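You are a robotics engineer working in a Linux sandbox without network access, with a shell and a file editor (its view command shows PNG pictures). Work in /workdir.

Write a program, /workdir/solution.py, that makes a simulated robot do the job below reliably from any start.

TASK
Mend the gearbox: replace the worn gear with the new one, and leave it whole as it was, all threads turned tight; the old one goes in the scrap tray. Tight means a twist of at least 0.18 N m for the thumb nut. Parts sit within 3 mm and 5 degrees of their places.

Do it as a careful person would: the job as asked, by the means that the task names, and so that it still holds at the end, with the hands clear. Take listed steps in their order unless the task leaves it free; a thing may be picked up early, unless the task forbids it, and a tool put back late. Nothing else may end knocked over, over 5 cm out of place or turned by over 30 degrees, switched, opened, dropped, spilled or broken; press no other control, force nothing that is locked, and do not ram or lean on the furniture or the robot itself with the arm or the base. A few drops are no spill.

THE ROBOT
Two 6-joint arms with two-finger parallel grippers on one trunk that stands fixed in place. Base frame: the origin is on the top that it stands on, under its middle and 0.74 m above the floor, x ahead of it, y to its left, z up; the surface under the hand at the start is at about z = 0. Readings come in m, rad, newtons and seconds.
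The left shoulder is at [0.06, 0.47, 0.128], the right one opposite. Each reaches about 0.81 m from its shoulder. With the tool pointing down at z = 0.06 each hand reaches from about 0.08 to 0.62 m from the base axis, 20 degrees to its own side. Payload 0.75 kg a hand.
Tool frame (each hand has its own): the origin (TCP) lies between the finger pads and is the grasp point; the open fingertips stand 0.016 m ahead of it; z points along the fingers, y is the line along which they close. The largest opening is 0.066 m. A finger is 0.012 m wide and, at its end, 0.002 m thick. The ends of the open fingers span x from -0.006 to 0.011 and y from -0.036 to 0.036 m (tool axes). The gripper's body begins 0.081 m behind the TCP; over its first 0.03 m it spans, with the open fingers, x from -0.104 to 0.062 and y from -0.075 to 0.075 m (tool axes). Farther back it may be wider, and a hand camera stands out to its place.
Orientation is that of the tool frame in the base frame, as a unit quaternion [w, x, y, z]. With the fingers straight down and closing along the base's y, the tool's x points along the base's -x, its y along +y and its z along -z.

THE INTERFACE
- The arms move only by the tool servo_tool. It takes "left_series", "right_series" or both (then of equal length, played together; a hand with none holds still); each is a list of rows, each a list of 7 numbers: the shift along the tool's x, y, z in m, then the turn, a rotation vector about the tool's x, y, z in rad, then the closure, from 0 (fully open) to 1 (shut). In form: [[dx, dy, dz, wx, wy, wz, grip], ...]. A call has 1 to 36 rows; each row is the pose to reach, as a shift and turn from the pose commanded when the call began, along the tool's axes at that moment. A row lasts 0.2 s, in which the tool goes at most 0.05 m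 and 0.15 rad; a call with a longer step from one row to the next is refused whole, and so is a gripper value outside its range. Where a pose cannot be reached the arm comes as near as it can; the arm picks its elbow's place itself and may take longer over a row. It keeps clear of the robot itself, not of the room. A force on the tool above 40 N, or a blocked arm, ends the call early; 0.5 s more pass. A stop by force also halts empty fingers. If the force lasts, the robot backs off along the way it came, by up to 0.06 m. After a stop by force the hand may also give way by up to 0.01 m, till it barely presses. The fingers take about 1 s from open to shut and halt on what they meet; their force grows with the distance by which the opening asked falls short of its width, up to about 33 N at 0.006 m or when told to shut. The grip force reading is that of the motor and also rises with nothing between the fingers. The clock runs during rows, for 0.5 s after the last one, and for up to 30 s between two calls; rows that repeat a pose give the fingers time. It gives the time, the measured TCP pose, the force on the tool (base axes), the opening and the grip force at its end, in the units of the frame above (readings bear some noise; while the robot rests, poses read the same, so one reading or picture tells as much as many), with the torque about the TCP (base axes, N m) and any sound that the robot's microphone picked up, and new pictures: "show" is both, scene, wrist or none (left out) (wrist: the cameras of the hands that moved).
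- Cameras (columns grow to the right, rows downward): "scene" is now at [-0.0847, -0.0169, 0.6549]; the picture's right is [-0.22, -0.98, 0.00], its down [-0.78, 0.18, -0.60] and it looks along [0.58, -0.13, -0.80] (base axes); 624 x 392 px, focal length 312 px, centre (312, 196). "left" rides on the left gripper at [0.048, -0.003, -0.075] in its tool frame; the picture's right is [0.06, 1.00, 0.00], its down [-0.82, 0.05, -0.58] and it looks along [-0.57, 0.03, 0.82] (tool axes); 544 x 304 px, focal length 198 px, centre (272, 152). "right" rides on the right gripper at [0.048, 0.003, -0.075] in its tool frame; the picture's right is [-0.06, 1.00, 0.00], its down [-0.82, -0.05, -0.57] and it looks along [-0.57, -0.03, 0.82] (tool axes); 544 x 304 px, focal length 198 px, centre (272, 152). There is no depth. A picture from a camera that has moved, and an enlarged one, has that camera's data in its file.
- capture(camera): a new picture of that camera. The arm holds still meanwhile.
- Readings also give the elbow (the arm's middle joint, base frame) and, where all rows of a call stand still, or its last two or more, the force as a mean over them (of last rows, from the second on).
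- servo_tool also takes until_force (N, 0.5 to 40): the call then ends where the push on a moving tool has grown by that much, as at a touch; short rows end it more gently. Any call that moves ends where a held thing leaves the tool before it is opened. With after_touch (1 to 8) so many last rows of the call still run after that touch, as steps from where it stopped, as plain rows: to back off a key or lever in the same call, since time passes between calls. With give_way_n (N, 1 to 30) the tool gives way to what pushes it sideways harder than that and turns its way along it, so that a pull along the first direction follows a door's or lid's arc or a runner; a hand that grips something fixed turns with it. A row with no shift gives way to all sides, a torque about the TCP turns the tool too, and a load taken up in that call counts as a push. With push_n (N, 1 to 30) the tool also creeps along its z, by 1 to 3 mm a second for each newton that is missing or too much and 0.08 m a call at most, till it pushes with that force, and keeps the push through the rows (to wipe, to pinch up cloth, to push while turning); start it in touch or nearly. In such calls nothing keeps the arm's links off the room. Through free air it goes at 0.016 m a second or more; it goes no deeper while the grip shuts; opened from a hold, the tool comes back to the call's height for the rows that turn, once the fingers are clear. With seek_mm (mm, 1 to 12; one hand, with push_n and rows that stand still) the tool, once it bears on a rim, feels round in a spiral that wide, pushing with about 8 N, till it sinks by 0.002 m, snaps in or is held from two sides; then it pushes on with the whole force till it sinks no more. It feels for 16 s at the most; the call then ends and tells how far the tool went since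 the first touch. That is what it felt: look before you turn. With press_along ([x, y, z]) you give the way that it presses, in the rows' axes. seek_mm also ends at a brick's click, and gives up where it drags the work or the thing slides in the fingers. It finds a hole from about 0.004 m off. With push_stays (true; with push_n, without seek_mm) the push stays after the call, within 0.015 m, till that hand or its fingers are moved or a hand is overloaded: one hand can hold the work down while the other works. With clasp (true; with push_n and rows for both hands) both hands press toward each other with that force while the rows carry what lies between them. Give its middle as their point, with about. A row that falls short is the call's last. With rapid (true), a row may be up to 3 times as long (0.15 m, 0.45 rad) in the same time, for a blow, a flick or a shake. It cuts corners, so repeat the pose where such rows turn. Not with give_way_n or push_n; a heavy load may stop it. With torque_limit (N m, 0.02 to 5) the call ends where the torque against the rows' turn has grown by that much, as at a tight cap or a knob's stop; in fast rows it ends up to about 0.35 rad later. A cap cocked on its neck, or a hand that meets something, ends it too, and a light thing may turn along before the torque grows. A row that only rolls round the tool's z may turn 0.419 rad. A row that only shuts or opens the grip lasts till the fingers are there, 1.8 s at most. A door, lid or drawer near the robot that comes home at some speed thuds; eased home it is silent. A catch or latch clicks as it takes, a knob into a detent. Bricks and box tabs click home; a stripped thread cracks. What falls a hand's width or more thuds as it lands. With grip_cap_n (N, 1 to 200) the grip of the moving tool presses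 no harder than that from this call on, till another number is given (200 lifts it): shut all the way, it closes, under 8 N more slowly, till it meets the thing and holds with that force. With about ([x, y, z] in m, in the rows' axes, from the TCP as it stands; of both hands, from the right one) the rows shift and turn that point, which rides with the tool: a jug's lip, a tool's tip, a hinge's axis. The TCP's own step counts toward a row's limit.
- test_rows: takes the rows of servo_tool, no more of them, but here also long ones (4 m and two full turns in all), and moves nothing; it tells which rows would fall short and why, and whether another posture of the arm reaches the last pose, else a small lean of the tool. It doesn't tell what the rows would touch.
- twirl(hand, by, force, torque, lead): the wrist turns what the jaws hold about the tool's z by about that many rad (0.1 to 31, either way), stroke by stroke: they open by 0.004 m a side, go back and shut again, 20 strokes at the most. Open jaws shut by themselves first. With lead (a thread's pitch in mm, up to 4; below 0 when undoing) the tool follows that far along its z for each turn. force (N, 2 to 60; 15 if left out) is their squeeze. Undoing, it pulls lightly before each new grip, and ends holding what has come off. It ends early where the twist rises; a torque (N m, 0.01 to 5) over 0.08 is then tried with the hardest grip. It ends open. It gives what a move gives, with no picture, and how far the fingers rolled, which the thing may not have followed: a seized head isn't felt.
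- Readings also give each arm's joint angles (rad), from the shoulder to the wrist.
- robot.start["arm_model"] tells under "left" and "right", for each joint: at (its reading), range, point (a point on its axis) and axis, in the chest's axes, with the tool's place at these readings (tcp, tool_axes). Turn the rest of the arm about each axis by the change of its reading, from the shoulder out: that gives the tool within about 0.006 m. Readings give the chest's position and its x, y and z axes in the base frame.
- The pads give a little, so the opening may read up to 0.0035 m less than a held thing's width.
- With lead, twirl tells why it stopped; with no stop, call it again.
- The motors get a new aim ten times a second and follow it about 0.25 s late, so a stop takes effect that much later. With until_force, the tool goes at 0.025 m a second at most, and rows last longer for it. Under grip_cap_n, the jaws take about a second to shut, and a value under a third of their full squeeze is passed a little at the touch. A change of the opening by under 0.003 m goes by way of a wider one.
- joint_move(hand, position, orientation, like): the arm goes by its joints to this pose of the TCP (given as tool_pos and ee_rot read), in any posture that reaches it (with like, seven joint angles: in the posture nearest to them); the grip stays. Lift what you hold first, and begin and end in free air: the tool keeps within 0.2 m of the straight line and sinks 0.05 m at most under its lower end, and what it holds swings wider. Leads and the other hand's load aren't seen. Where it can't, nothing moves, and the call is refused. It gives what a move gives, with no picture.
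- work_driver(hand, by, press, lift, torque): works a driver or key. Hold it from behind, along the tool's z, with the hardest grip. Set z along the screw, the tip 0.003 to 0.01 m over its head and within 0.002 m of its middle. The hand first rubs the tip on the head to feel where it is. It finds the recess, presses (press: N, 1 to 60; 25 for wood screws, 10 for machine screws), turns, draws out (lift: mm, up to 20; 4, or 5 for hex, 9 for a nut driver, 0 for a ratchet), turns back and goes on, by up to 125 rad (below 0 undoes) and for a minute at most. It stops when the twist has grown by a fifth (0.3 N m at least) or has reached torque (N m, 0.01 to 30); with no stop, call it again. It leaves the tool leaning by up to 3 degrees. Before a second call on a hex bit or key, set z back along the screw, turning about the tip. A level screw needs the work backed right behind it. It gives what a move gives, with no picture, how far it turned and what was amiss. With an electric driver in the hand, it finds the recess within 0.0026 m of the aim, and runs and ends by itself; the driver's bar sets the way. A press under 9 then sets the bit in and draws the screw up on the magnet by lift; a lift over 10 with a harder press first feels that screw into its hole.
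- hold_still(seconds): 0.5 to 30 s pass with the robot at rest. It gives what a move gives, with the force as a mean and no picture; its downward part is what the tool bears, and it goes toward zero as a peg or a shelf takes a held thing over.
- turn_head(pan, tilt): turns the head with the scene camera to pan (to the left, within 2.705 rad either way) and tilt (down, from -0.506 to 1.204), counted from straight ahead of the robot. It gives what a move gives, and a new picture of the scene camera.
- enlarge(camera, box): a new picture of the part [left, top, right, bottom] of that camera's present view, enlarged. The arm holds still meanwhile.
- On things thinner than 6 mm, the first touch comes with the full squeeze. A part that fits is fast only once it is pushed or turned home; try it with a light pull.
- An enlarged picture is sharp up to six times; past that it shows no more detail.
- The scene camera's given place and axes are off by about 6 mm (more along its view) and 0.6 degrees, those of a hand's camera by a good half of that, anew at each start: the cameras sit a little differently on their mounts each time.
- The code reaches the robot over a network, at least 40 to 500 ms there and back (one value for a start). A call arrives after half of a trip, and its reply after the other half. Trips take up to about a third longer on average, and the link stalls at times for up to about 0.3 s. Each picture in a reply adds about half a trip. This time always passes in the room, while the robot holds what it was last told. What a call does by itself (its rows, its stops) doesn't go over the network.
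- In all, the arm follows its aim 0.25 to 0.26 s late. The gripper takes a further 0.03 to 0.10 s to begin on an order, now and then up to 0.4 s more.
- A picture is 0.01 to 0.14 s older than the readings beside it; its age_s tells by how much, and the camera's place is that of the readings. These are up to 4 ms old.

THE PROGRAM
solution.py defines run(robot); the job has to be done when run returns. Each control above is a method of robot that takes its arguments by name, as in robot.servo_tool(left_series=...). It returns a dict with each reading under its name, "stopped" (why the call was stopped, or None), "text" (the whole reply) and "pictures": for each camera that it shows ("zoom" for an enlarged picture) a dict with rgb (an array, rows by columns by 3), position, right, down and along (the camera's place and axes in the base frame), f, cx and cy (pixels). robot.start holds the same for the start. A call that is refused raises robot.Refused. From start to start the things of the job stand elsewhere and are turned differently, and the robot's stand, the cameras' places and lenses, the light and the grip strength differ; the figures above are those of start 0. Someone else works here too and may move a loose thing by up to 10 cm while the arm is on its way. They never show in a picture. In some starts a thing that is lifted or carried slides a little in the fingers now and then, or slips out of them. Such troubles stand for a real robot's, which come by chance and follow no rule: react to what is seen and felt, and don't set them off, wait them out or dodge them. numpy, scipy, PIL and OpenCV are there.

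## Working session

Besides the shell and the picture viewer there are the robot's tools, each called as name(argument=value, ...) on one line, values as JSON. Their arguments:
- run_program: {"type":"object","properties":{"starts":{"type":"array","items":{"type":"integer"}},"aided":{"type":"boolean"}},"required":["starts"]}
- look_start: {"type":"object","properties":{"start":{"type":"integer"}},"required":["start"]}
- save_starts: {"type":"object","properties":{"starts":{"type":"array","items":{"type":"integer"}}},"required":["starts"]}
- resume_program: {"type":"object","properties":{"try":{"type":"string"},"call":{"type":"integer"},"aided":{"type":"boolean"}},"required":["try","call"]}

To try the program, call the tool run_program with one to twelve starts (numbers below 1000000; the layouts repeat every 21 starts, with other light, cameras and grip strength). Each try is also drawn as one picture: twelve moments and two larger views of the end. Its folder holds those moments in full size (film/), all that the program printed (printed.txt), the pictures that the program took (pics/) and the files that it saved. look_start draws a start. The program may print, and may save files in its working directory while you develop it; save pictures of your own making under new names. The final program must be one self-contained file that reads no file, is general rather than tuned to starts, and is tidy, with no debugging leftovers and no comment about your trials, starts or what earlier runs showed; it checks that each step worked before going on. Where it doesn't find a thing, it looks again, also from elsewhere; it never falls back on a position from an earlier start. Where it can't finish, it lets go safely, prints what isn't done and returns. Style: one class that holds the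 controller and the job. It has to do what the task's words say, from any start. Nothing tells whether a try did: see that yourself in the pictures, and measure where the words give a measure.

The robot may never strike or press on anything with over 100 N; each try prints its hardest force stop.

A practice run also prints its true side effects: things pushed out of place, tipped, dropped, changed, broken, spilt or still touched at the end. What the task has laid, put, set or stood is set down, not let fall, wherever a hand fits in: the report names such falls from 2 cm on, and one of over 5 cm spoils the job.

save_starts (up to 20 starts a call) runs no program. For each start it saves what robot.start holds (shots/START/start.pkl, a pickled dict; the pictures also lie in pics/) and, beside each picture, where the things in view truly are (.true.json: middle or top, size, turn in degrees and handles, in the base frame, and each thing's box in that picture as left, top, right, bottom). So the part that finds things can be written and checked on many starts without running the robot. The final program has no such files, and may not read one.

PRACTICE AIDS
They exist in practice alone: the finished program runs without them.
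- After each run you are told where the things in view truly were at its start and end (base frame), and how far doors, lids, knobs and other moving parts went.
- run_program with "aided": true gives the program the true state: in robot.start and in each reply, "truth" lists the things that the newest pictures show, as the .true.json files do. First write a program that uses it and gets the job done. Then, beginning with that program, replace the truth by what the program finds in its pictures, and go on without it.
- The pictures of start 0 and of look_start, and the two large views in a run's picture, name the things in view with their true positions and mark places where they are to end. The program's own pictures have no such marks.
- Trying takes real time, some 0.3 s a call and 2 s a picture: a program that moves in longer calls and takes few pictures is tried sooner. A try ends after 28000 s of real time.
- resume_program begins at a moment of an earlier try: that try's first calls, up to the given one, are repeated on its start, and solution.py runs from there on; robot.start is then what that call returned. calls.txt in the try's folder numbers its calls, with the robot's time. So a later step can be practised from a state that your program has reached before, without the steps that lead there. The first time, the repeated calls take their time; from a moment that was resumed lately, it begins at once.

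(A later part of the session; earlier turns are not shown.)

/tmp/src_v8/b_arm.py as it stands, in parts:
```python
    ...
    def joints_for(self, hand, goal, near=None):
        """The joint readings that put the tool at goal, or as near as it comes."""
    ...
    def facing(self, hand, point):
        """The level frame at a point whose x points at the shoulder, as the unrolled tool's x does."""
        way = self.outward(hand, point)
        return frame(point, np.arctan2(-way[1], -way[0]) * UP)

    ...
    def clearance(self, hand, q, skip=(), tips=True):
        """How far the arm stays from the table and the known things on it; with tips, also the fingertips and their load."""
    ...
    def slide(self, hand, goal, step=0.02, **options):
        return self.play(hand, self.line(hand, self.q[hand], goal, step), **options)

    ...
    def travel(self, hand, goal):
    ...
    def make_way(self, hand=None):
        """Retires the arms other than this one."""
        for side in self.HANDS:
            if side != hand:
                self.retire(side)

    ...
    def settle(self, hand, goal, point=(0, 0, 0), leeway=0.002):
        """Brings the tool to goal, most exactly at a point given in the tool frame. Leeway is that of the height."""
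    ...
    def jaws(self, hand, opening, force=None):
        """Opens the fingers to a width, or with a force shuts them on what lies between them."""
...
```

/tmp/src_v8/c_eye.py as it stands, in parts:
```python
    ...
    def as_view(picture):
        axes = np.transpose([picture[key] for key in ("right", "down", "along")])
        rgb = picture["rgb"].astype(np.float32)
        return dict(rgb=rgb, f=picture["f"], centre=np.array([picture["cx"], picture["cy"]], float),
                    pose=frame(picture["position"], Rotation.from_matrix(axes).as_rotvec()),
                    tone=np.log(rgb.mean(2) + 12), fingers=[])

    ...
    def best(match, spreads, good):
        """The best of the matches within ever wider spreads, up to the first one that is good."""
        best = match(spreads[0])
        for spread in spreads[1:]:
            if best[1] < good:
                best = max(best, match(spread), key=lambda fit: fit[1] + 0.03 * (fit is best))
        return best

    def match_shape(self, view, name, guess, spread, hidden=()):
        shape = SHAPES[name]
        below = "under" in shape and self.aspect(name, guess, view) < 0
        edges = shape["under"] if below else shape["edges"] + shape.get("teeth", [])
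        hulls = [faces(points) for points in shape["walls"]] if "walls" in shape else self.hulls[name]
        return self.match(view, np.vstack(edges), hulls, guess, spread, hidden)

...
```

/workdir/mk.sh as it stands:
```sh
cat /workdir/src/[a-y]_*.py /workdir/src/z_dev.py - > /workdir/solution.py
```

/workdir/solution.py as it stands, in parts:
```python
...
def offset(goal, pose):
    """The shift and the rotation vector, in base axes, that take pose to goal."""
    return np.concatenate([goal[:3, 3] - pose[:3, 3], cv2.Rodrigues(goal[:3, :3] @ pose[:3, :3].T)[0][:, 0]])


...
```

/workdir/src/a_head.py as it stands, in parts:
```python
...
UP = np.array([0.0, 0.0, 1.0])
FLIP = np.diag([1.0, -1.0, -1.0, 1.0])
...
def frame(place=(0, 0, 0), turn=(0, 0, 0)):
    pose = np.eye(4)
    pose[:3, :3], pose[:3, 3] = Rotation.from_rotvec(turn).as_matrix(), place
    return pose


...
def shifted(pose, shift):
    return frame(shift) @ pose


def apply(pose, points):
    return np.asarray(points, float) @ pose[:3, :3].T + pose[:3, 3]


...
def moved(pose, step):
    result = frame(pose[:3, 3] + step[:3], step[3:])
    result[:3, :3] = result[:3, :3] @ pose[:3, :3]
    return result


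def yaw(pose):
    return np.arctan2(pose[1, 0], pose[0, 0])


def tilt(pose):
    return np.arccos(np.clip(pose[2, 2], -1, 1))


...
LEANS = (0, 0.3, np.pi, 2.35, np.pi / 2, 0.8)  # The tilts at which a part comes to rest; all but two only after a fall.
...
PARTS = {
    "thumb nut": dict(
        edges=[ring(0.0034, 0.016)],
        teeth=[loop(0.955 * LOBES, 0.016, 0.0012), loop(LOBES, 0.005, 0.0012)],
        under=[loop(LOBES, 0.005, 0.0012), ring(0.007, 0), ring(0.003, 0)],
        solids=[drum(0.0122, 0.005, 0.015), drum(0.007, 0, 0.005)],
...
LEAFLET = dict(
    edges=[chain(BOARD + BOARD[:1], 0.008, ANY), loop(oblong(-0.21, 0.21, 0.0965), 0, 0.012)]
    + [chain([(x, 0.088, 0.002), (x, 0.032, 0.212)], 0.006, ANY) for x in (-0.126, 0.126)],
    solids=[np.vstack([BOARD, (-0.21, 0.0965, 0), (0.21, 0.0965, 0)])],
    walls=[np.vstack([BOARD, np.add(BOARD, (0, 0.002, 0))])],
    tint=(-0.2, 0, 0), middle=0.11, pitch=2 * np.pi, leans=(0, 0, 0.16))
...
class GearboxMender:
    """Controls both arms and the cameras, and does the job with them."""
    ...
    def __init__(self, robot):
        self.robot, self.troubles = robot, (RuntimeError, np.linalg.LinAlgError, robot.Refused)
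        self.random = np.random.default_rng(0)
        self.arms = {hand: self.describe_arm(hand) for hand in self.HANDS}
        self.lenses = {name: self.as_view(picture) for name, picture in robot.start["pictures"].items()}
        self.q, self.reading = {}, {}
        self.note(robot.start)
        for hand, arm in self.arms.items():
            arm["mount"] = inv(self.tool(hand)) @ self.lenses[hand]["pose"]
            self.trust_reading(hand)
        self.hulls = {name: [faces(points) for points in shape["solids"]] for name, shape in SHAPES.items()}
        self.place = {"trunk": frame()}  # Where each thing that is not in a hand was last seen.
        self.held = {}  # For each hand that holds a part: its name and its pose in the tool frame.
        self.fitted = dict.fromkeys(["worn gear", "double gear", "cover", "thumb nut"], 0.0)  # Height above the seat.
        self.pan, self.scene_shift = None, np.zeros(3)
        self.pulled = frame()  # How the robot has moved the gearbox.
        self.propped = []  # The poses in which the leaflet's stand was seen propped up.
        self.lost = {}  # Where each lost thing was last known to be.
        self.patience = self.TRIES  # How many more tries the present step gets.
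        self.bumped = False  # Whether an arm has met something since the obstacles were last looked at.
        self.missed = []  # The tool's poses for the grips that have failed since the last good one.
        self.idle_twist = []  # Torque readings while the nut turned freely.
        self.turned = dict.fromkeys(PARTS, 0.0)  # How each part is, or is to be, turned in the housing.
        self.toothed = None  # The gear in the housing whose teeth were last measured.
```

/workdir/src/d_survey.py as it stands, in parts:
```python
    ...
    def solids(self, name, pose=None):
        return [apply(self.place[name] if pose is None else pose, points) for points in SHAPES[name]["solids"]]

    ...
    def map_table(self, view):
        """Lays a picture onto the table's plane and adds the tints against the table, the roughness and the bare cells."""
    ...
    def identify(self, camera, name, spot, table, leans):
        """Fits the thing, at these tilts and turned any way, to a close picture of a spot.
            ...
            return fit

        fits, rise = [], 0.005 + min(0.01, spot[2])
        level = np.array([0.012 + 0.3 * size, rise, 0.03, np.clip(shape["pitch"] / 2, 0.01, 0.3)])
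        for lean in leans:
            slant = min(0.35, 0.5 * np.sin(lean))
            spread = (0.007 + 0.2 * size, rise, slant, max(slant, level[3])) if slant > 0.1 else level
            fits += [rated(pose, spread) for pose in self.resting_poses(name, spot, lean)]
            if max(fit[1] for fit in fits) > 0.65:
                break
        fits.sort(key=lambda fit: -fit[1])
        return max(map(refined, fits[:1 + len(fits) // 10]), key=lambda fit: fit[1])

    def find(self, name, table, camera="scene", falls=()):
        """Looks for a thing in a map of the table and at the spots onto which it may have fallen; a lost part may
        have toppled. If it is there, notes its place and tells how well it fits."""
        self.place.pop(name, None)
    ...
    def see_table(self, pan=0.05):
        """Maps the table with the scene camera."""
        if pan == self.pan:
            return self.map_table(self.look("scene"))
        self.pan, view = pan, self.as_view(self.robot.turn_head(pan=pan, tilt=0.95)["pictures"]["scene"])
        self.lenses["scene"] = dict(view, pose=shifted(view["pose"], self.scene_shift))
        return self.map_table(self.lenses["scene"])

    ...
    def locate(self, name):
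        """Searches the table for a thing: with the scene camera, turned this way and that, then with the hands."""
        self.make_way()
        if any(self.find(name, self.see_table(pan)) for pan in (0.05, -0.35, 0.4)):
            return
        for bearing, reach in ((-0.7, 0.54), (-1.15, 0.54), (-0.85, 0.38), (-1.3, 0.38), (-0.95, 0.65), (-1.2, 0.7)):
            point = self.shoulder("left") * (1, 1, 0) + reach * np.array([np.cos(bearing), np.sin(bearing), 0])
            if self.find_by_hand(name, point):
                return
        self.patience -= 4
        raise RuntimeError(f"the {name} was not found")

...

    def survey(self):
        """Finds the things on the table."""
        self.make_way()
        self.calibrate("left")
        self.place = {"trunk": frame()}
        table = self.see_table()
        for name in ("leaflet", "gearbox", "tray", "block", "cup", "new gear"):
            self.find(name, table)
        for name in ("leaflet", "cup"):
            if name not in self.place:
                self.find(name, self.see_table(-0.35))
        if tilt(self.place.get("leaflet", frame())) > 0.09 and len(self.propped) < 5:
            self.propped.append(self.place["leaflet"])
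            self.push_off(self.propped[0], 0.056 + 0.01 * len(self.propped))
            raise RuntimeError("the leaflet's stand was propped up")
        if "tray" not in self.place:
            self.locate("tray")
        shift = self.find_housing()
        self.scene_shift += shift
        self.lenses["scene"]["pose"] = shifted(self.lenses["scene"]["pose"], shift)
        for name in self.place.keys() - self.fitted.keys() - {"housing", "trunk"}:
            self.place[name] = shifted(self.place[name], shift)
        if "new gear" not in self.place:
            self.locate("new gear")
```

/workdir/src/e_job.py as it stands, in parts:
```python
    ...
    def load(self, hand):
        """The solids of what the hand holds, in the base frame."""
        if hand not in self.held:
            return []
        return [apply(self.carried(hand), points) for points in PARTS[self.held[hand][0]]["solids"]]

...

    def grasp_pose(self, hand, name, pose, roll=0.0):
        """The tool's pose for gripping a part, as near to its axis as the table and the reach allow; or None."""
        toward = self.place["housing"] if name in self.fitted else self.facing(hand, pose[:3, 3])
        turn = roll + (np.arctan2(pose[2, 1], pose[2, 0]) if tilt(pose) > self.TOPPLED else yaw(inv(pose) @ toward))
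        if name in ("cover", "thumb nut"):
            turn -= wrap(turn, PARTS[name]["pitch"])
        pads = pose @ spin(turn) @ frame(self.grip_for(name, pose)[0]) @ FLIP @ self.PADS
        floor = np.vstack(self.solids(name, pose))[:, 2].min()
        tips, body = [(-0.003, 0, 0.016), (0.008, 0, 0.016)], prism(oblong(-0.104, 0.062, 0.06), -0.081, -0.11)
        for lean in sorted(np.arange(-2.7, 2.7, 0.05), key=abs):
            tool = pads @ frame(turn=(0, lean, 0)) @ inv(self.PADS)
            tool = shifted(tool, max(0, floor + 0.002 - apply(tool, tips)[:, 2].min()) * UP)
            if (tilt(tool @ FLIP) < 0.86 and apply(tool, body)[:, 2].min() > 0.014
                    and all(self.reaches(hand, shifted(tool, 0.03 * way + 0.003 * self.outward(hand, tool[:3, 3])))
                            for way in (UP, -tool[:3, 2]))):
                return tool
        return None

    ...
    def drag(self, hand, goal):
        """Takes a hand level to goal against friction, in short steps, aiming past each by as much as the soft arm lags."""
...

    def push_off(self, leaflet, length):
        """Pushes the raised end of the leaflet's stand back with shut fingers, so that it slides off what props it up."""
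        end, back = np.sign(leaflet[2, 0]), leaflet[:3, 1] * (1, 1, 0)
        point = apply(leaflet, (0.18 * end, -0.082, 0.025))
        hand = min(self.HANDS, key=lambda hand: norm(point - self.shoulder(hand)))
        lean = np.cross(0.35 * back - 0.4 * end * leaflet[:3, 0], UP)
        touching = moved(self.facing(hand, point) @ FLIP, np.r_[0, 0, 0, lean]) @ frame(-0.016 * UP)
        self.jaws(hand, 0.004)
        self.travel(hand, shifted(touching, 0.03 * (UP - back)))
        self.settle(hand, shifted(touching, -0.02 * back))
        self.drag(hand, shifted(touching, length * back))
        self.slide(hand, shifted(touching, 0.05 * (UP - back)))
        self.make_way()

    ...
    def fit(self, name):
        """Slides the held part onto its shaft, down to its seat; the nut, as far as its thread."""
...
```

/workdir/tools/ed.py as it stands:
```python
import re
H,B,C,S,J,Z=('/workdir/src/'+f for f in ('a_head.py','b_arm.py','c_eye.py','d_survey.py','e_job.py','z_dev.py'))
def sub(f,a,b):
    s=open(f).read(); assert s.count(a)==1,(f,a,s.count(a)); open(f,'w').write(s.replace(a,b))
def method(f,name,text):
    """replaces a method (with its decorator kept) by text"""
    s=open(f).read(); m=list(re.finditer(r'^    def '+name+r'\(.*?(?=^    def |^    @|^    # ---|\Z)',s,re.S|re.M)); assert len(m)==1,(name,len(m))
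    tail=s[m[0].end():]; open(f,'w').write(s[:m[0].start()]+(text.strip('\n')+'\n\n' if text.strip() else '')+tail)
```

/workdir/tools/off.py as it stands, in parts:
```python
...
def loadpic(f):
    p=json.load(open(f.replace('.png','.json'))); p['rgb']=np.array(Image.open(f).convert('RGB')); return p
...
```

```bash
cd /workdir && cat > /tmp/l2.py <<'E'
exec(open('/workdir/tools/off.py').read())
class R(Fake): Refused=KeyError
s=GearboxMender(R(pickle.load(open('/workdir/shots/2/start.pkl','rb'))))
P={r:pickle.load(open(f'/workdir/runs/050_start{r}/state_survey.pkl','rb'))['propped'][0] for r in (65,86,2,23)}
import os
cases=[(65,'050_start65/pics/049_scene','B'),(65,'050_start65/pics/050_zoom','B'),(65,'050_start65/pics/080_scene','C'),(65,'050_start65/pics/081_zoom','C'),(86,'050_start86/pics/044_scene','B'),(86,'050_start86/pics/045_zoom','B'),(2,'050_start2/pics/041_scene','B'),(2,'050_start2/pics/042_zoom','B'),(23,'050_start23/pics/009_scene','A')]
late=sorted(glob.glob('runs/050_start2/pics/*scene.png')); print(late)
cases+=[(2,late[-2][5:-4],'C'),(2,late[-1][5:-4],'C')]
for r,f,state in cases:
    v=s.as_view(loadpic('runs/'+f+'.png')); L=P[r]; out=[]
    spot=L[:3,3]*(1,1,0)-0.0*UP
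    for rep in range(2):
      for lean in (0,0.3):
        g=frame(spot,yaw(L)*UP)@frame((0,0.045+0.0965,0),(-lean,0,0))@frame((0,-0.0965,0))
        t=time.time(); p,sh=s.best(lambda sp:s.match_shape(v,'leaflet',g,sp),[(0.035,0.012,0.04,0.16)]*2,0.7)
        out.append(f'{sh:.2f} {(p[:3,3]*1e3).round()} t{np.degrees(tilt(p)):.0f}')
    print(f,state,' | '.join(out),round(time.time()-t,1))
E
python3 /tmp/l2.py
```

```text
['runs/050_start2/pics/000_scene.png', 'runs/050_start2/pics/008_scene.png', 'runs/050_start2/pics/022_scene.png', 'runs/050_start2/pics/041_scene.png', 'runs/050_start2/pics/068_scene.png', 'runs/050_start2/pics/074_scene.png', 'runs/050_start2/pics/087_scene.png', 'runs/050_start2/pics/105_scene.png', 'runs/050_start2/pics/116_scene.png', 'runs/050_start2/pics/121_scene.png', 'runs/050_start2/pics/152_scene.png']
050_start65/pics/049_scene B 0.45 [ 242. -160.    0.] t1 | 0.64 [ 242. -157.   10.] t15 | 0.48 [ 242. -151.    1.] t2 | 0.58 [ 237. -154.   33.] t17 0.2
050_start65/pics/050_zoom B 0.40 [ 234. -155.    3.] t1 | 0.64 [ 244. -155.   25.] t17 | 0.42 [ 242. -158.    0.] t1 | 0.71 [ 244. -154.   26.] t17 0.2
050_start65/pics/080_scene C 0.68 [ 224. -155.   -8.] t2 | 0.51 [ 211. -154.   18.] t13 | 0.75 [ 222. -153.   -2.] t2 | 0.49 [ 210. -149.   17.] t17 0.2
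050_start65/pics/081_zoom C 0.73 [ 226. -157.  -12.] t2 | 0.41 [ 201. -146.   29.] t19 | 0.72 [ 226. -157.  -12.] t2 | 0.47 [ 209. -156.   22.] t12 0.2
050_start86/pics/044_scene B 0.40 [ 238. -147.    0.] t4 | 0.68 [ 255. -143.   21.] t18 | 0.51 [ 251. -138.    2.] t1 | 0.71 [ 244. -128.   37.] t17 0.2
050_start86/pics/045_zoom B 0.44 [ 252. -145.    2.] t1 | 0.69 [ 255. -142.   21.] t18 | 0.47 [ 251. -140.    4.] t2 | 0.69 [ 255. -142.   21.] t18 0.3
050_start2/pics/041_scene B 0.48 [ 242. -162.    3.] t1 | 0.60 [ 241. -159.   17.] t16 | 0.47 [ 239. -163.    3.] t0 | 0.60 [ 241. -156.   36.] t18 0.2
050_start2/pics/042_zoom B 0.48 [ 245. -157.    2.] t5 | 0.62 [ 250. -160.   23.] t18 | 0.50 [ 241. -161.    3.] t2 | 0.57 [ 249. -159.   25.] t18 0.3
050_start23/pics/009_scene A 0.49 [ 260. -173.   -3.] t2 | 0.51 [ 270. -162.   32.] t20 | 0.50 [ 259. -174.    0.] t2 | 0.45 [ 267. -156.   35.] t20 0.3
050_start2/pics/121_scene C 0.77 [ 232. -155.    2.] t1 | 0.52 [ 224. -150.   14.] t19 | 0.79 [ 226. -155.   -2.] t2 | 0.66 [ 212. -155.   32.] t22 0.3
050_start2/pics/152_scene C 0.74 [ 233. -159.   -1.] t1 | 0.54 [ 224. -150.   14.] t19 | 0.73 [ 233. -158.   -1.] t1 | 0.65 [ 211. -148.   32.] t22 0.3
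```

```bash
cd /workdir && for f in runs/0[234]*_start*/log.txt; do n=${f#*_start}; n=${n%%/*}; l=$(grep -E "identify scene leaflet" $f | head -6 | awk '{printf "%s/%s ", $NF, $(NF-1)}'); [ -n "$l" ] && echo "L$((n%21)) $n $l"; done | sort -V | awk '!s[$0]++' | cut -c1-90
```

```text
L0 0 0.8/1 
L0 0 0.78/1 
L0 42 0.79/1 
L1 1 0.84/1 
L2 2 -0.03/1 0.72/6 0.42/1 -0.12/0 0.36/0 -0.19/4 
L2 44 0.54/6 0.5/2 0.52/2 0.12/3 0.81/8 0.78/2 
L3 3 0.67/1 
L3 3 0.68/1 
L3 24 0.76/0 
L4 67 0.78/2 
L4 109 0.76/1 
L4 109 0.77/1 
L4 151 0.78/1 
L5 26 0.68/1 
L6 27 0.8/1 
L6 27 0.81/1 
L7 28 0.8/1 
L7 49 0.78/1 
L9 30 0.84/1 
L10 10 0.84/1 
L10 31 0.82/1 
L11 11 0.76/2 
L11 32 0.82/1 
L12 12 0.77/1 
L12 33 0.7/2 
L13 34 0.59/0 
L14 14 0.75/1 
L14 56 0.55/3 
L15 15 0.85/1 
L17 17 0.81/1 
L17 59 0.69/0 
L17 101 0.6/1 
L17 101 0.61/1 
L17 101 0.62/1 
L18 18 0.83/1 
L18 81 0.73/2 
L18 81 0.84/2 
L19 19 0.8/1 
L19 19 0.79/1 
```

```bash
cd /workdir && python3 - <<'E'
exec(open('tools/ed.py').read())
method(J,'push_off','''
    def push_off(self, leaflet):
        """Pushes the end of the leaflet's stand that lies on the gearbox back with shut fingers, each time a little
        farther, until it has slid off. The cover's height tells how far along the line of sight that end is."""
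        end, back = np.sign(leaflet[2, 0]), leaflet[:3, 1] * (1, 1, 0)
        point, hand = apply(leaflet, (0.18 * end, -0.082, 0.025)), self.HANDS[int(end * leaflet[1, 0] < 0)]
        sight = self.lenses["scene"]["pose"][:3, 3] - point
        point += sight * (0.086 - point[2]) / sight[2]
        lean = np.cross(0.35 * back - 0.4 * end * leaflet[:3, 0], UP)
        touching = moved(self.facing(hand, point) @ FLIP, np.r_[0, 0, 0, lean]) @ frame(-0.016 * UP)
        self.jaws(hand, 0.004)
        for length in np.arange(0.068, 0.12, 0.007):
            self.travel(hand, shifted(touching, 0.03 * (UP - back)))
            self.settle(hand, shifted(touching, -0.02 * back))
            self.drag(hand, shifted(touching, length * back))
            self.slide(hand, shifted(touching, 0.05 * (UP - back)))
            if self.stands_level(leaflet):
                return
        self.patience = 0
        raise RuntimeError("the leaflet's stand does not slide off the gearbox")

    def stands_level(self, leaflet):
        """Looks whether the stand, pushed from this pose, is level now, or only tipped over its back edge."""
        self.make_way()
        view, edge = self.see_table(), frame(leaflet[:3, 3] * (1, 1, 0), yaw(leaflet) * UP) @ frame((0, 0.14, 0))
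        guesses = [edge @ frame(turn=(-lean, 0, 0)) @ frame((0, -0.0965, 0)) for lean in (0, 0.3) * 4]
        pose, share = max((self.match_shape(view, "leaflet", guess, (0.035, 0.012, 0.04, 0.16)) for guess in guesses),
                          key=lambda fit: fit[1])
        self.place["leaflet"] = pose
        return share > 0.58 and tilt(pose) < 0.09
''')
sub(S,'''        if tilt(self.place.get("leaflet", frame())) > 0.09 and len(self.propped) < 5:
            self.propped.append(self.place["leaflet"])
            self.push_off(self.propped[0], 0.056 + 0.01 * len(self.propped))
''','''        if self.propped is None and tilt(self.place.get("leaflet", frame())) > 0.09:
            self.propped = self.place["leaflet"]
        if self.propped is not None:
            self.push_off(self.propped)
            self.propped = None
''')
sub(H,'''        self.propped = []  # The poses in which the leaflet's stand was seen propped up.
''','''        self.propped = None  # The pose in which the leaflet's stand was found, as long as it lies on the gearbox.
''')
sub(S,'''            if max(fit[1] for fit in fits) > 0.65:
                break
        fits.sort(key=lambda fit: -fit[1])
''','''            fits.sort(key=lambda fit: -fit[1])
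            if fits[0][1] > 0.65:
                break
            if lean == 0 and name in PARTS.keys() - self.lost.keys():
                spot = np.r_[fits[0][0][:2, 3], spot[2]]
''')
sub(J,'''    def grasp_pose(self, hand, name, pose, roll=0.0):
        """The tool's pose for gripping a part, as near to its axis as the table and the reach allow; or None."""''','''    def grasp_pose(self, hand, name, pose, roll=0.0, slant=0.0):
        """The tool's pose for gripping a part, as near to a slant from its axis as table and reach allow; or None."""''')
sub(J,'''sorted(np.arange(-2.7, 2.7, 0.05), key=abs):''','''sorted(np.arange(-2.7, 2.7, 0.05), key=lambda lean: abs(lean - slant)):''')
E
cat > /tmp/l3.py <<'E'
exec(open('/workdir/tools/off.py').read())
import re
class R(Fake): Refused=KeyError
for r in (65,2):
    s=GearboxMender(R(pickle.load(open('/workdir/shots/2/start.pkl','rb'))))
    st=pickle.load(open(f'/workdir/runs/050_start{r}/state_survey.pkl','rb'))
    s.place={k:v for k,v in st['place'].items() if k!='new gear'}
    files=sorted(glob.glob(f'runs/050_start{r}/pics/*.png')); table=None
    for f in files[28:]:
        if 'scene' in f: scene=f; table=None; continue
        if 'zoom' not in f: continue
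        p=loadpic(f); v=s.as_view(p)
        if v['pose'][2,3]<0.5 or v['f']<1000: continue
        ray=v['pose'][:3,:3]@np.r_[(np.array([312,196])-v['centre'])/v['f'],1]; c=v['pose'][:3,3]+ray*(0.013-v['pose'][2,3])/ray[2]
        if norm(c[:2]-(0.225,0.104))>0.03: continue
        if table is None: table=s.map_table(s.as_view(loadpic(scene)))
        s.look=lambda *a:v; out=[]
        for lost in (1,0,0,0):
            s.lost={'new gear':c} if lost else {}
            pose,sh=s.identify('scene','new gear',c*(1,1,0),table,LEANS[:2]); out.append(f'{sh:.2f} {(pose[:3,3]*1e3).round()} t{np.degrees(tilt(pose)):.0f}')
        print(r,f[-12:],(c*1e3).round(),' | '.join(out))
E
time python3 /tmp/l3.py
```

```text
Traceback (most recent call last):
  File "/tmp/l3.py", line 16, in <module>
    if table is None: table=s.map_table(s.as_view(loadpic(scene)))
                                                          ^^^^^
NameError: name 'scene' is not defined

real	0m0.358s
user	0m0.502s
sys	0m0.049s
```

```bash
cd /workdir && python3 - <<'E'
exec(open('tools/ed.py').read())
method(J,'stands_level','')
sub(J,'''            if self.stands_level(leaflet):
                return
''','''            self.make_way()
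            self.place["leaflet"], share = self.see_stand(self.see_table(), shifted(leaflet, 0.045 * back))
            if share > 0.58 and tilt(self.place["leaflet"]) < 0.09:
                return
''')
sub(S,'''    def survey(self):
''','''    def see_stand(self, view, near):
        """Fits the leaflet's stand near a pose: level, tipped over its back edge, or raised at either end."""
        guesses = [frame(near[:3, 3], yaw(near) * UP) @ frame(turn=turn)
                   for turn in ((0, 0, 0), (-0.3, 0, 0), (-0.1, 0.12, 0), (-0.1, -0.12, 0))]
        guesses = [shifted(guess, -self.solids("leaflet", guess)[0][:, 2].min() * UP) for guess in guesses]
        return max((self.match_shape(view, "leaflet", guess, (0.035, 0.012, 0.04, 0.16)) for guess in guesses * 4),
                   key=lambda fit: fit[1] - 0.06 * (tilt(fit[0]) > 0.09))

    def survey(self):
''')
E
cat > /tmp/l4.py <<'E'
exec(open('/workdir/tools/off.py').read())
import os
cv2.setNumThreads(1)
class R(Fake): Refused=KeyError
s=GearboxMender(R(pickle.load(open('/workdir/shots/2/start.pkl','rb'))))
LEAFLET['leans']=(0,)
runs=sorted([d for d in glob.glob('runs/0[345]*_start*') if os.path.exists(d+'/calls.txt')],key=lambda d:int(d.split('start')[1])%21)
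seen=set(); k=0
for d in runs:
    n=int(d.split('start')[1]); fs=sorted(glob.glob(d+'/pics/0[01]*_scene.png'))
    if n in seen or len(fs)<2 or not 'turn_head' in ''.join(open(d+'/calls.txt').readlines()[:9]): continue
    seen.add(n); k+=1
    if k%2!=int(sys.argv[1]): continue
    v=s.map_table(s.as_view(loadpic(fs[1]))); s.look=lambda *a:v; s.place={'trunk':frame()}
    sh=s.find('leaflet',v)
    if not sh: print(f'L{n%21}',n,'not found'); continue
    L=s.place['leaflet']; lv=max(s.match_shape(v,'leaflet',frame(L[:3,3]*(1,1,0),yaw(L)*UP),(0.035,0.012,0.04,0.16))[1] for _ in range(3))
    p,h=s.see_stand(v,L)
    print(f'L{n%21}',n,f'find {sh:.2f} t{np.degrees(tilt(L)):.0f} level {lv:.2f} stand {h:.2f} t{np.degrees(tilt(p)):.0f}',(p[:3,3]*1e3).round(),p[2,:2].round(2) if tilt(p)>.09 else '','PROPPED' if tilt(p)>.09 else '',flush=True)
E
(OMP_NUM_THREADS=1 python3 /tmp/l4.py 0 > /tmp/a0 & OMP_NUM_THREADS=1 python3 /tmp/l4.py 1 > /tmp/a1; wait); sort -V /tmp/a0 /tmp/a1
```

```text
L0 2016 find 0.80 t1 level 0.77 stand 0.77 t1 [ 205. -228.    1.]  
L1 2017 find 0.77 t1 level 0.76 stand 0.76 t1 [ 237. -349.   -1.]  
L2 2 find 0.51 t6 level 0.54 stand 0.81 t8 [ 275. -155.   33.] [ 0.11 -0.1 ] PROPPED
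L2 23 find 0.50 t3 level 0.52 stand 0.83 t8 [ 267. -155.   34.] [ 0.11 -0.1 ] PROPPED
L2 44 find 0.52 t2 level 0.49 stand 0.83 t8 [ 272. -162.   40.] [ 0.11 -0.09] PROPPED
L2 65 find 0.57 t3 level 0.53 stand 0.77 t9 [ 277. -151.   29.] [ 0.11 -0.1 ] PROPPED
L2 86 find 0.44 t3 level 0.49 stand 0.75 t9 [ 286. -142.   26.] [ 0.11 -0.11] PROPPED
L2 2018 find 0.53 t2 level 0.55 stand 0.80 t9 [ 278. -146.   37.] [ 0.11 -0.1 ] PROPPED
L3 2019 find 0.74 t1 level 0.74 stand 0.74 t1 [ 255. -258.    6.]  
L4 67 find 0.78 t1 level 0.75 stand 0.76 t1 [ 269. -385.   -3.]  
L4 109 find 0.82 t1 level 0.83 stand 0.83 t1 [ 263. -371.   -3.]  
L4 151 find 0.79 t1 level 0.77 stand 0.78 t1 [ 265. -373.    6.]  
L4 193 find 0.83 t0 level 0.83 stand 0.83 t0 [ 241. -376.   -3.]  
L5 2000 find 0.77 t1 level 0.78 stand 0.78 t1 [ 169. -228.    2.]  
L6 2001 find 0.76 t1 level 0.72 stand 0.76 t1 [ 237. -297.   -1.]  
L6 3009 find 0.70 t2 level 0.73 stand 0.73 t1 [ 233. -302.   12.]  
L7 28 find 0.77 t1 level 0.77 stand 0.77 t1 [ 162. -227.   -2.]  
L7 49 find 0.74 t1 level 0.74 stand 0.74 t1 [ 163. -223.   -7.]  
L7 2023 find 0.73 t2 level 0.49 stand 0.72 t1 [ 165. -224.    2.]  
L8 2024 find 0.79 t2 level 0.77 stand 0.77 t2 [ 106. -272.    4.]  
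L9 2004 find 0.79 t1 level 0.79 stand 0.79 t1 [ 139. -239.   -4.]  
L9 3012 find 0.76 t1 level 0.76 stand 0.76 t1 [ 147. -252.    5.]  
L10 2005 find 0.82 t1 level 0.82 stand 0.82 t1 [ 178. -231.   -7.]  
L11 2006 find 0.80 t1 level 0.80 stand 0.80 t1 [ 147. -266.    2.]  
L12 2007 find 0.66 t1 level 0.57 stand 0.69 t2 [ 241. -266.    9.]  
L13 2008 find 0.82 t2 level 0.83 stand 0.83 t2 [ 136. -254.   -8.]  
L14 2009 find 0.72 t1 level 0.78 stand 0.78 t1 [ 169. -257.   -3.]  
L15 2010 find 0.84 t1 level 0.84 stand 0.84 t1 [ 165. -237.    5.]  
L16 100 find 0.81 t1 level 0.80 stand 0.80 t1 [ 143. -269.   -4.]  
L17 2012 find 0.78 t1 level 0.78 stand 0.78 t1 [ 183. -219.  -10.]  
L18 2013 find 0.66 t1 level 0.82 stand 0.82 t1 [ 189. -262.   13.]  
L19 2014 find 0.77 t0 level 0.77 stand 0.77 t0 [ 171. -257.   -3.]  
```

```bash
cd /workdir && python3 - <<'E'
exec(open('tools/ed.py').read())
sub(S,'''        if self.propped is None and tilt(self.place.get("leaflet", frame())) > 0.09:
            self.propped = self.place["leaflet"]
''','''        if self.propped is None and "leaflet" in self.place:
            pose, share = self.see_stand(table, self.place["leaflet"])
            if share > 0.62 and tilt(pose) > 0.09:
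                self.propped = self.place["leaflet"] = pose
''')
sub(J,'np.arange(0.068, 0.12, 0.007)','np.arange(0.059, 0.11, 0.007)')
E
sed -i 's/for f in files\[28:\]/for f in files[4:]/' /tmp/l3.py
cat > /tmp/l5.py <<'E'
exec(open('/workdir/tools/off.py').read())
class R(Fake): Refused=KeyError
for r in (2,65):
    s=GearboxMender(R(pickle.load(open('/workdir/shots/2/start.pkl','rb'))))
    s.__dict__.update(pickle.load(open(f'/workdir/runs/050_start{r}/state_survey.pkl','rb')))
    s.reading['left_finger_gap']=0.039
    pose=s.place['new gear']; pose[:3,3]=(0.247,0.107,0.008); print(r,pose[:3,2],s.place['leaflet'][:3,3],s.place['block'][:3,3])
    for roll in np.arange(12)*np.pi/6:
        out=[]
        for slant in (0,-0.25,0.25,-0.5,0.5):
            tool=s.grasp_pose('left','new gear',pose,roll,slant)
            if tool is None: out.append('   None         '); continue
            rooms=[s.clearance('left',s.joints_for('left',tool@frame(back)),['new gear']+sk)*1e3 for sk in ([],['leaflet']) for back in ((0,0,0),(0.01,0,-0.05))]
            out.append(f'r{np.degrees(tilt(inv(pose)@tool@FLIP)):2.0f} t{np.degrees(tilt(tool@FLIP)):2.0f} {min(rooms[:2]):4.0f}/{min(rooms[2:]):3.0f}')
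        print(f'{np.degrees(roll):4.0f}',' | '.join(out))
E
(OMP_NUM_THREADS=1 python3 /tmp/l3.py > /tmp/a0 2>&1 & OMP_NUM_THREADS=1 python3 /tmp/l5.py > /tmp/a1 2>&1; wait); cat /tmp/a0 /tmp/a1
```

```text
65 023_zoom.png [219.  98.  13.] 0.26 [237. 100.   9.] t7 | 0.69 [246. 101.   7.] t23 | 0.71 [246. 101.   7.] t22 | 0.68 [246. 101.   7.] t23
65 060_zoom.png [217. 106.  13.] 0.22 [239. 101.   1.] t1 | 0.57 [246. 101.   7.] t23 | 0.59 [246. 101.   7.] t22 | 0.59 [246. 101.   7.] t23
65 087_zoom.png [219. 100.  13.] 0.20 [230.  97.   8.] t10 | 0.63 [246. 101.   8.] t23 | 0.64 [246. 101.   8.] t23 | 0.63 [246. 101.   8.] t23
65 098_zoom.png [219. 100.  13.] 0.21 [231.  97.   8.] t10 | 0.61 [246. 101.   7.] t23 | 0.60 [246. 101.   8.] t23 | 0.60 [246. 101.   7.] t23
65 103_zoom.png [218. 107.  13.] 0.32 [238. 100.   0.] t0 | 0.71 [245. 100.   7.] t22 | 0.71 [244. 100.   8.] t22 | 0.74 [245. 100.   8.] t22
65 108_zoom.png [220.  99.  13.] 0.22 [233. 102.   8.] t6 | 0.65 [246. 103.   7.] t23 | 0.63 [246. 103.   7.] t22 | 0.60 [246. 103.   7.] t22
65 166_zoom.png [219.  98.  13.] 0.24 [230.  97.   8.] t11 | 0.61 [246. 101.   8.] t23 | 0.62 [245. 101.   8.] t22 | 0.62 [246. 101.   8.] t22
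65 176_zoom.png [218. 100.  13.] 0.20 [238. 100.   1.] t1 | 0.66 [246. 101.   7.] t23 | 0.63 [246. 101.   7.] t23 | 0.63 [246. 101.   7.] t23
65 181_zoom.png [219. 110.  13.] 0.35 [237.  99.   1.] t0 | 0.79 [245. 100.   7.] t22 | 0.78 [245. 100.   7.] t22 | 0.80 [245. 100.   7.] t22
2 020_zoom.png [219.  88.  13.] 0.59 [241.  97.  13.] t23 | 0.56 [243.  98.  10.] t23 | 0.57 [241.  97.  12.] t23 | 0.57 [241.  97.  12.] t23
2 086_zoom.png [218. 102.  13.] 0.62 [242.  98.  11.] t23 | 0.62 [242.  98.  11.] t23 | 0.63 [242.  98.  12.] t23 | 0.62 [242.  98.  11.] t23
2 111_zoom.png [215.  95.  13.] 0.18 [223.  95.   8.] t17 | 0.59 [243.  98.  10.] t23 | 0.59 [241.  97.  12.] t23 | 0.60 [243.  98.  10.] t23
2 122_zoom.png [218.  91.  13.] 0.20 [230.  91.   8.] t14 | 0.57 [243.  98.  10.] t23 | 0.55 [243.  98.   9.] t23 | 0.55 [242.  98.  11.] t23
2 [-0.3873 -0.0401  0.9211] [ 0.2182 -0.143  -0.0021] [0.2759 0.1103 0.0033]
   0 r 0 t23  -17/  3 | r14 t31  -13/  3 | r14 t22  -41/  3 | r29 t42   -5/  2 | r29 t29  -62/  3
  30 r 0 t23  -38/  4 | r14 t35  -21/  4 | r14 t15  -40/  5 | r29 t48   -4/  3 | r29 t18  -46/  5
  60 r 0 t23  -35/  7 | r14 t37  -37/  6 | r14 t 9  -37/  7 | r26 t48  -34/  5 | r29 t 7  -12/  8
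  90 r 0 t23  -33/  6 | r14 t37  -50/  5 | r14 t11   -4/  7 | r26 t48  -57/  4 | r29 t10    6/  7
 120 r 0 t23  -19/  4 | r14 t34  -43/  3 | r14 t17    4/  4 | r29 t47  -52/  2 | r29 t22    4/  4
 150 r20 t27    3/  3 | r40 t49  -75/  1 | r20 t27    3/  3 | r40 t49  -75/  1 | r29 t33    3/  3
 180 r 0 t23  -20/  3 | r14 t22  -38/  3 | r14 t31    3/  3 | r29 t29  -59/  3 | r26 t39    3/  3
 210 r 0 t23  -41/  5 | r14 t15  -43/  5 | r14 t35  -18/  5 | r29 t18  -44/  5 | r20 t40  -12/  4
 240 r 0 t23  -35/  8 | r14 t 9  -38/  8 | r14 t37  -36/  7 | r29 t 7  -15/  7 | r20 t43  -35/  7
 270 r 0 t23  -33/  7 | r14 t11   -8/  7 | r14 t37  -51/  6 | r29 t10    7/  7 | r20 t42  -55/  6
 300 r 0 t23  -39/  4 | r14 t17  -25/  4 | r14 t34  -41/  4 | r29 t22    1/  4 | r20 t39  -44/  4
 330 r 0 t23  -50/  3 | r14 t25  -39/  3 | r14 t29  -57/  3 | r29 t33   -6/  2 | r29 t39  -68/  3
65 [-0.3792 -0.054   0.9238] [ 0.2315 -0.1509 -0.0015] [ 0.2915  0.1064 -0.0023]
   0 r 0 t23  -22/  9 | r14 t30  -16/  8 | r14 t22  -36/ 10 | r29 t41   -1/  8 | r29 t30  -57/ 10
  30 r 0 t23  -33/ 10 | r14 t34  -16/ 10 | r14 t15  -48/ 10 | r29 t48    0/ 10 | r29 t19  -41/ 10
  60 r 0 t23  -34/ 11 | r14 t37  -32/ 10 | r14 t 9  -34/ 12 | r26 t48  -29/  9 | r29 t 8  -19/ 12
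  90 r 0 t23  -38/ 11 | r14 t36  -45/ 10 | r14 t10  -11/ 11 | r26 t48  -51/ 10 | r29 t10   12/ 12
 120 r 0 t23  -16/  9 | r14 t34  -39/  9 | r14 t17    9/  9 | r29 t47  -52/  8 | r29 t21   10/ 10
 150 r14 t24    7/  8 | r34 t44  -74/  8 | r14 t24    7/  8 | r34 t44  -74/  8 | r29 t32    7/  7
 180 r 0 t23  -16/ 10 | r14 t22  -41/ 10 | r14 t30    8/  9 | r29 t30  -53/ 10 | r29 t41    9/  9
 210 r 0 t23  -38/ 10 | r14 t15  -46/ 10 | r14 t34  -14/ 10 | r29 t19  -39/  9 | r20 t40   -7/ 10
 240 r 0 t23  -35/ 12 | r14 t 9  -34/ 12 | r14 t37  -32/ 12 | r29 t 8  -23/ 12 | r20 t42  -30/ 11
 270 r 0 t23  -37/ 11 | r14 t10  -15/ 12 | r14 t36  -46/ 11 | r29 t10    9/ 11 | r20 t42  -49/ 11
 300 r 0 t23  -28/  9 | r14 t17  -21/ 10 | r14 t34  -32/  9 | r29 t21    4/ 10 | r20 t39  -39/  9
 330 r 0 t23  -57/  8 | r14 t24  -35/  8 | r14 t29  -65/  8 | r29 t32   -3/  8 | r29 t39  -70/  7
```

```bash
cd /workdir && python3 - <<'E'
exec(open('tools/ed.py').read())
method(J,'best_grasp','''
    def grasp_options(self, hand, name, slant):
        """The grips on a part, each with its merit: much room round the hand, little roll and lean."""
        pose = self.place[name]
        for roll in np.linspace(0, 2 * np.pi, 1 if name in self.fitted else 2 if name == "cover" else 12, endpoint=False):
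            tool = self.grasp_pose(hand, name, pose, roll, slant)
            if tool is not None:
                cost = 0.002 * abs(yaw(inv(self.facing(hand, tool[:3, 3])) @ tool)) + 0.02 * tilt(inv(pose) @ tool @ FLIP)
                cost += 0.05 * abs(tool[2, 1]) * (tilt(pose) > self.TOPPLED)
                cost += 0.012 * sum(norm(offset(tool, other) * (25, 25, 25, 1, 1, 1)) < 0.7 for other in self.missed)
                room = min(0.015, *(self.clearance(hand, self.joints_for(hand, tool @ frame(back)), [name])
                                    for back in ((0, 0, 0), (0.01, 0, -0.05))))
                yield room - cost, inv(pose) @ tool

    def best_grasp(self, hand, name):
        """The best grip on a part: its merit, and the tool's pose relative to the part or None.

        A small part that stands where a straight hand has no room is gripped at a slant."""
        best = (-1.0, None)
        straight = name in self.fitted or name == "cover" or tilt(self.place[name]) > self.TOPPLED
        for slant in (0,) if straight else (0, 0.25, -0.25, 0.5, -0.5):
            if best[0] < -0.002:
                best = max([best, *self.grasp_options(hand, name, slant)], key=lambda option: option[0])
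        return best
''')
E
sh mk.sh < tools/l2.txt; python3 -c "import ast;ast.parse(open('/workdir/solution.py').read())"
```

```text
(no output)
```

run_program(starts=[65,86,2,23], aided=true)

```text
start 65: the program ran to its end; ended at 165 s after 66 calls; force stops 0; side effects: none; picture: runs/051_start65/film.png
truly, at the start (base frame, m): gear middle [0.242, 0.105, 0.021], turned -134.0 degrees; gear cover middle [0.389, -0.021, 0.035], turned 135.0 degrees; thumb nut middle [0.389, -0.021, 0.066], turned 135.0 degrees; scrap tray top [0.507, -0.256, 0.004], turned 106.0 degrees; leaflet middle [0.261, -0.163, 0.166], turned 88.0 degrees; paper cup middle [0.408, -0.193, 0.037], turned -176.0 degrees; drive housing middle [0.419, -0.05, 0.036], turned 135.0 degrees; scrap tray middle [0.507, -0.256, 0.014], turned 106.0 degrees
truly, at the end (base frame, m): gear middle [0.17, 0.242, 0.013], turned 99.0 degrees; gear cover middle [0.389, -0.021, 0.035], turned 135.0 degrees; thumb nut middle [0.389, -0.021, 0.066], turned 135.0 degrees; scrap tray top [0.507, -0.256, 0.004], turned 106.0 degrees; paper cup middle [0.408, -0.193, 0.037], turned -176.0 degrees; leaflet middle [0.227, -0.146, 0.139], turned 94.0 degrees; scrap tray middle [0.507, -0.256, 0.014], turned 106.0 degrees; drive housing middle [0.419, -0.05, 0.036], turned 135.0 degrees
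Trying again, as the leaflet's stand was propped up.

start 86: the program ran to its end; ended at 181 s after 63 calls; force stops 0; side effects: none; picture: runs/051_start86/film.png
truly, at the start (base frame, m): gear middle [0.242, 0.105, 0.021], turned -134.0 degrees; gear cover middle [0.389, -0.021, 0.035], turned 135.0 degrees; thumb nut middle [0.389, -0.021, 0.066], turned 135.0 degrees; scrap tray top [0.507, -0.256, 0.004], turned 106.0 degrees; leaflet middle [0.261, -0.163, 0.166], turned 88.0 degrees; paper cup middle [0.408, -0.193, 0.037], turned -176.0 degrees; scrap tray middle [0.507, -0.256, 0.014], turned 106.0 degrees; drive housing middle [0.419, -0.05, 0.036], turned 135.0 degrees
truly, at the end (base frame, m): gear middle [0.161, 0.246, 0.013], turned 101.0 degrees; gear cover middle [0.389, -0.021, 0.035], turned 135.0 degrees; thumb nut middle [0.389, -0.021, 0.066], turned 135.0 degrees; scrap tray top [0.507, -0.256, 0.004], turned 106.0 degrees; paper cup middle [0.408, -0.193, 0.037], turned -176.0 degrees; scrap tray middle [0.507, -0.256, 0.014], turned 106.0 degrees; leaflet middle [0.231, -0.149, 0.138], turned 94.0 degrees; drive housing middle [0.419, -0.05, 0.036], turned 135.0 degrees
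Trying again, as the leaflet's stand was propped up.

start 2: the program ran to its end; ended at 152 s after 62 calls; force stops 0; side effects: none; picture: runs/051_start2/film.png
truly, at the start (base frame, m): gear middle [0.242, 0.105, 0.021], turned -134.0 degrees; gear cover middle [0.389, -0.021, 0.035], turned 135.0 degrees; thumb nut middle [0.389, -0.021, 0.066], turned 135.0 degrees; scrap tray top [0.507, -0.256, 0.004], turned 106.0 degrees; leaflet middle [0.261, -0.163, 0.166], turned 88.0 degrees; paper cup middle [0.408, -0.193, 0.037], turned -176.0 degrees; drive housing middle [0.419, -0.05, 0.036], turned 135.0 degrees; scrap tray middle [0.507, -0.256, 0.014], turned 106.0 degrees
truly, at the end (base frame, m): gear middle [0.161, 0.217, 0.013], turned 98.0 degrees; gear cover middle [0.389, -0.021, 0.035], turned 135.0 degrees; thumb nut middle [0.389, -0.021, 0.066], turned 135.0 degrees; scrap tray top [0.507, -0.256, 0.004], turned 106.0 degrees; leaflet middle [0.234, -0.148, 0.138], turned 96.0 degrees; paper cup middle [0.408, -0.193, 0.037], turned -176.0 degrees; scrap tray middle [0.507, -0.256, 0.014], turned 106.0 degrees; drive housing middle [0.419, -0.05, 0.036], turned 135.0 degrees
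Trying again, as the leaflet's stand was propped up.

start 23: the program ran to its end; ended at 155 s after 62 calls; force stops 0; side effects: none; picture: runs/051_start23/film.png
truly, at the start (base frame, m): gear middle [0.242, 0.105, 0.021], turned -134.0 degrees; gear cover middle [0.389, -0.021, 0.035], turned 135.0 degrees; thumb nut middle [0.389, -0.021, 0.066], turned 135.0 degrees; scrap tray top [0.507, -0.256, 0.004], turned 106.0 degrees; leaflet middle [0.261, -0.163, 0.166], turned 88.0 degrees; paper cup middle [0.408, -0.193, 0.037], turned -176.0 degrees; drive housing middle [0.419, -0.05, 0.036], turned 135.0 degrees; scrap tray middle [0.507, -0.256, 0.014], turned 106.0 degrees
truly, at the end (base frame, m): gear middle [0.161, 0.242, 0.013], turned 92.0 degrees; gear cover middle [0.389, -0.021, 0.035], turned 135.0 degrees; thumb nut middle [0.389, -0.021, 0.066], turned 135.0 degrees; scrap tray top [0.507, -0.256, 0.004], turned 106.0 degrees; paper cup middle [0.408, -0.193, 0.037], turned -176.0 degrees; scrap tray middle [0.507, -0.256, 0.014], turned 106.0 degrees; leaflet middle [0.235, -0.149, 0.138], turned 96.0 degrees; drive housing middle [0.419, -0.05, 0.036], turned 135.0 degrees
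Trying again, as the leaflet's stand was propped up.
```

```bash
cd /workdir; for r in 65 86 2 23; do echo == $r; grep -E "TROUBLE|truth leaflet|STEP|best_grasp|route left .* to \[(4[01]|39|2|1)|leaflet at|STOP|  grasp" runs/051_start$r/log.txt | grep -v "to \[390" | uniq | cut -c1-130 | head -28; done
```

```text
== 65
#0 t0 STEP survey
#18 t70    route left 44 top 240 to [393.19  24.55 129.84]
      truth leaflet [0.227, -0.146, 0.139] 94.0 4
#30 t92 TROUBLE RuntimeError("the leaflet's stand was propped up")
      truth leaflet [0.227, -0.146, 0.139] 94.0 4
#30 t92 STEP survey
      truth leaflet [0.227, -0.146, 0.139] 94.0 4
#41 t122 leaflet at [ 228.24 -143.02   -5.39] 93.64015145368116 gear [248.27 107.51   7.44]
#41 t122 STEP take_out new gear
#42 t124    best_grasp left new gear part tilt 23 rel 14 tool tilt 17 roll 118 -6
#42 t124    route left 7 top 92 to [221.52 108.95  82.21]
#46 t134    best_grasp left new gear part tilt 25 rel 29 tool tilt 20 roll 113 -2
#46 t134    route left 1000 top 78 to [236.61 116.55  57.41]
#59 t149    route left 13 top 88 to [174.43 239.15  43.15]
#62 t158    grasp new gear [-7.82 -0.11 27.91] axis [28.31  0.55] gap 0.0138 True
      truth leaflet [0.227, -0.146, 0.139] 94.0 4
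== 86
#0 t0 STEP survey
#18 t72    route left 43 top 241 to [391.96  33.34 129.84]
      truth leaflet [0.231, -0.149, 0.138] 94.0 1
#30 t94 TROUBLE RuntimeError("the leaflet's stand was propped up")
      truth leaflet [0.231, -0.149, 0.138] 94.0 1
#30 t94 STEP survey
      truth leaflet [0.231, -0.149, 0.138] 94.0 1
#41 t124 leaflet at [ 237.18 -141.75   -3.12] 94.08405406307422 gear [239.79 109.11   5.54]
#41 t124 STEP take_out new gear
#42 t126    best_grasp left new gear part tilt 24 rel 14 tool tilt 31 roll 173 -7
#42 t126    route left 10 top 91 to [205.74 110.75  77.29]
#46 t140    best_grasp left new gear part tilt 23 rel 29 tool tilt 20 roll 114 -3
#46 t140    route left 10 top 115 to [235.77 117.7   55.45]
#56 t165    route left 16 top 102 to [160.66 237.9   41.9 ]
#59 t175    grasp new gear [-7.16  0.24 27.52] axis [26.79 -0.22] gap 0.0146 True
      truth leaflet [0.231, -0.149, 0.138] 94.0 1
== 2
#0 t0 STEP survey
#20 t70    route left 45 top 245 to [394.62  22.56 129.84]
      truth leaflet [0.234, -0.148, 0.138] 96.0 1
#32 t91 TROUBLE RuntimeError("the leaflet's stand was propped up")
      truth leaflet [0.234, -0.148, 0.138] 96.0 1
#32 t91 STEP survey
      truth leaflet [0.234, -0.148, 0.138] 96.0 1
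#43 t119 leaflet at [ 224.54 -146.99   -1.81] 95.8494606526012 gear [237.12 104.7   12.91]
#43 t119 STEP take_out new gear
#44 t120    best_grasp left new gear part tilt 23 rel 14 tool tilt 17 roll 118 -1
#44 t120    route left 13 top 89 to [209.91 106.    87.52]
#48 t130    best_grasp left new gear part tilt 22 rel 14 tool tilt 16 roll 118 -1
#48 t130    route left 13 top 88 to [230.44 111.08  57.51]
#55 t137    route left 8 top 117 to [159.41 212.36  41.81]
#58 t148    grasp new gear [-3.64 -0.02 28.51] axis [13.52  0.07] gap 0.0145 True
      truth leaflet [0.234, -0.148, 0.138] 96.0 1
== 23
#0 t0 STEP survey
      truth leaflet [0.235, -0.149, 0.138] 96.0 1
#30 t90 TROUBLE RuntimeError("the leaflet's stand was propped up")
      truth leaflet [0.235, -0.149, 0.138] 96.0 1
#30 t90 STEP survey
      truth leaflet [0.235, -0.149, 0.138] 96.0 1
#41 t119 leaflet at [ 221.02 -140.54   -2.4 ] 96.09422293183272 gear [236.26 111.17   8.61]
#41 t119 STEP take_out new gear
#42 t121    best_grasp left new gear part tilt 22 rel 14 tool tilt 17 roll 118 -2
#42 t121    route left 16 top 91 to [209.95 113.62  83.51]
#46 t130    best_grasp left new gear part tilt 22 rel 29 tool tilt 18 roll 115 -6
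#46 t130    route left 22 top 77 to [235.99 121.53  54.63]
#55 t140    route left 13 top 73 to [160.23 238.87  42.93]
#58 t149    grasp new gear [-8.68 -0.06 28.24] axis [28.04  0.3 ] gap 0.0143 True
      truth leaflet [0.235, -0.149, 0.138] 96.0 1
```

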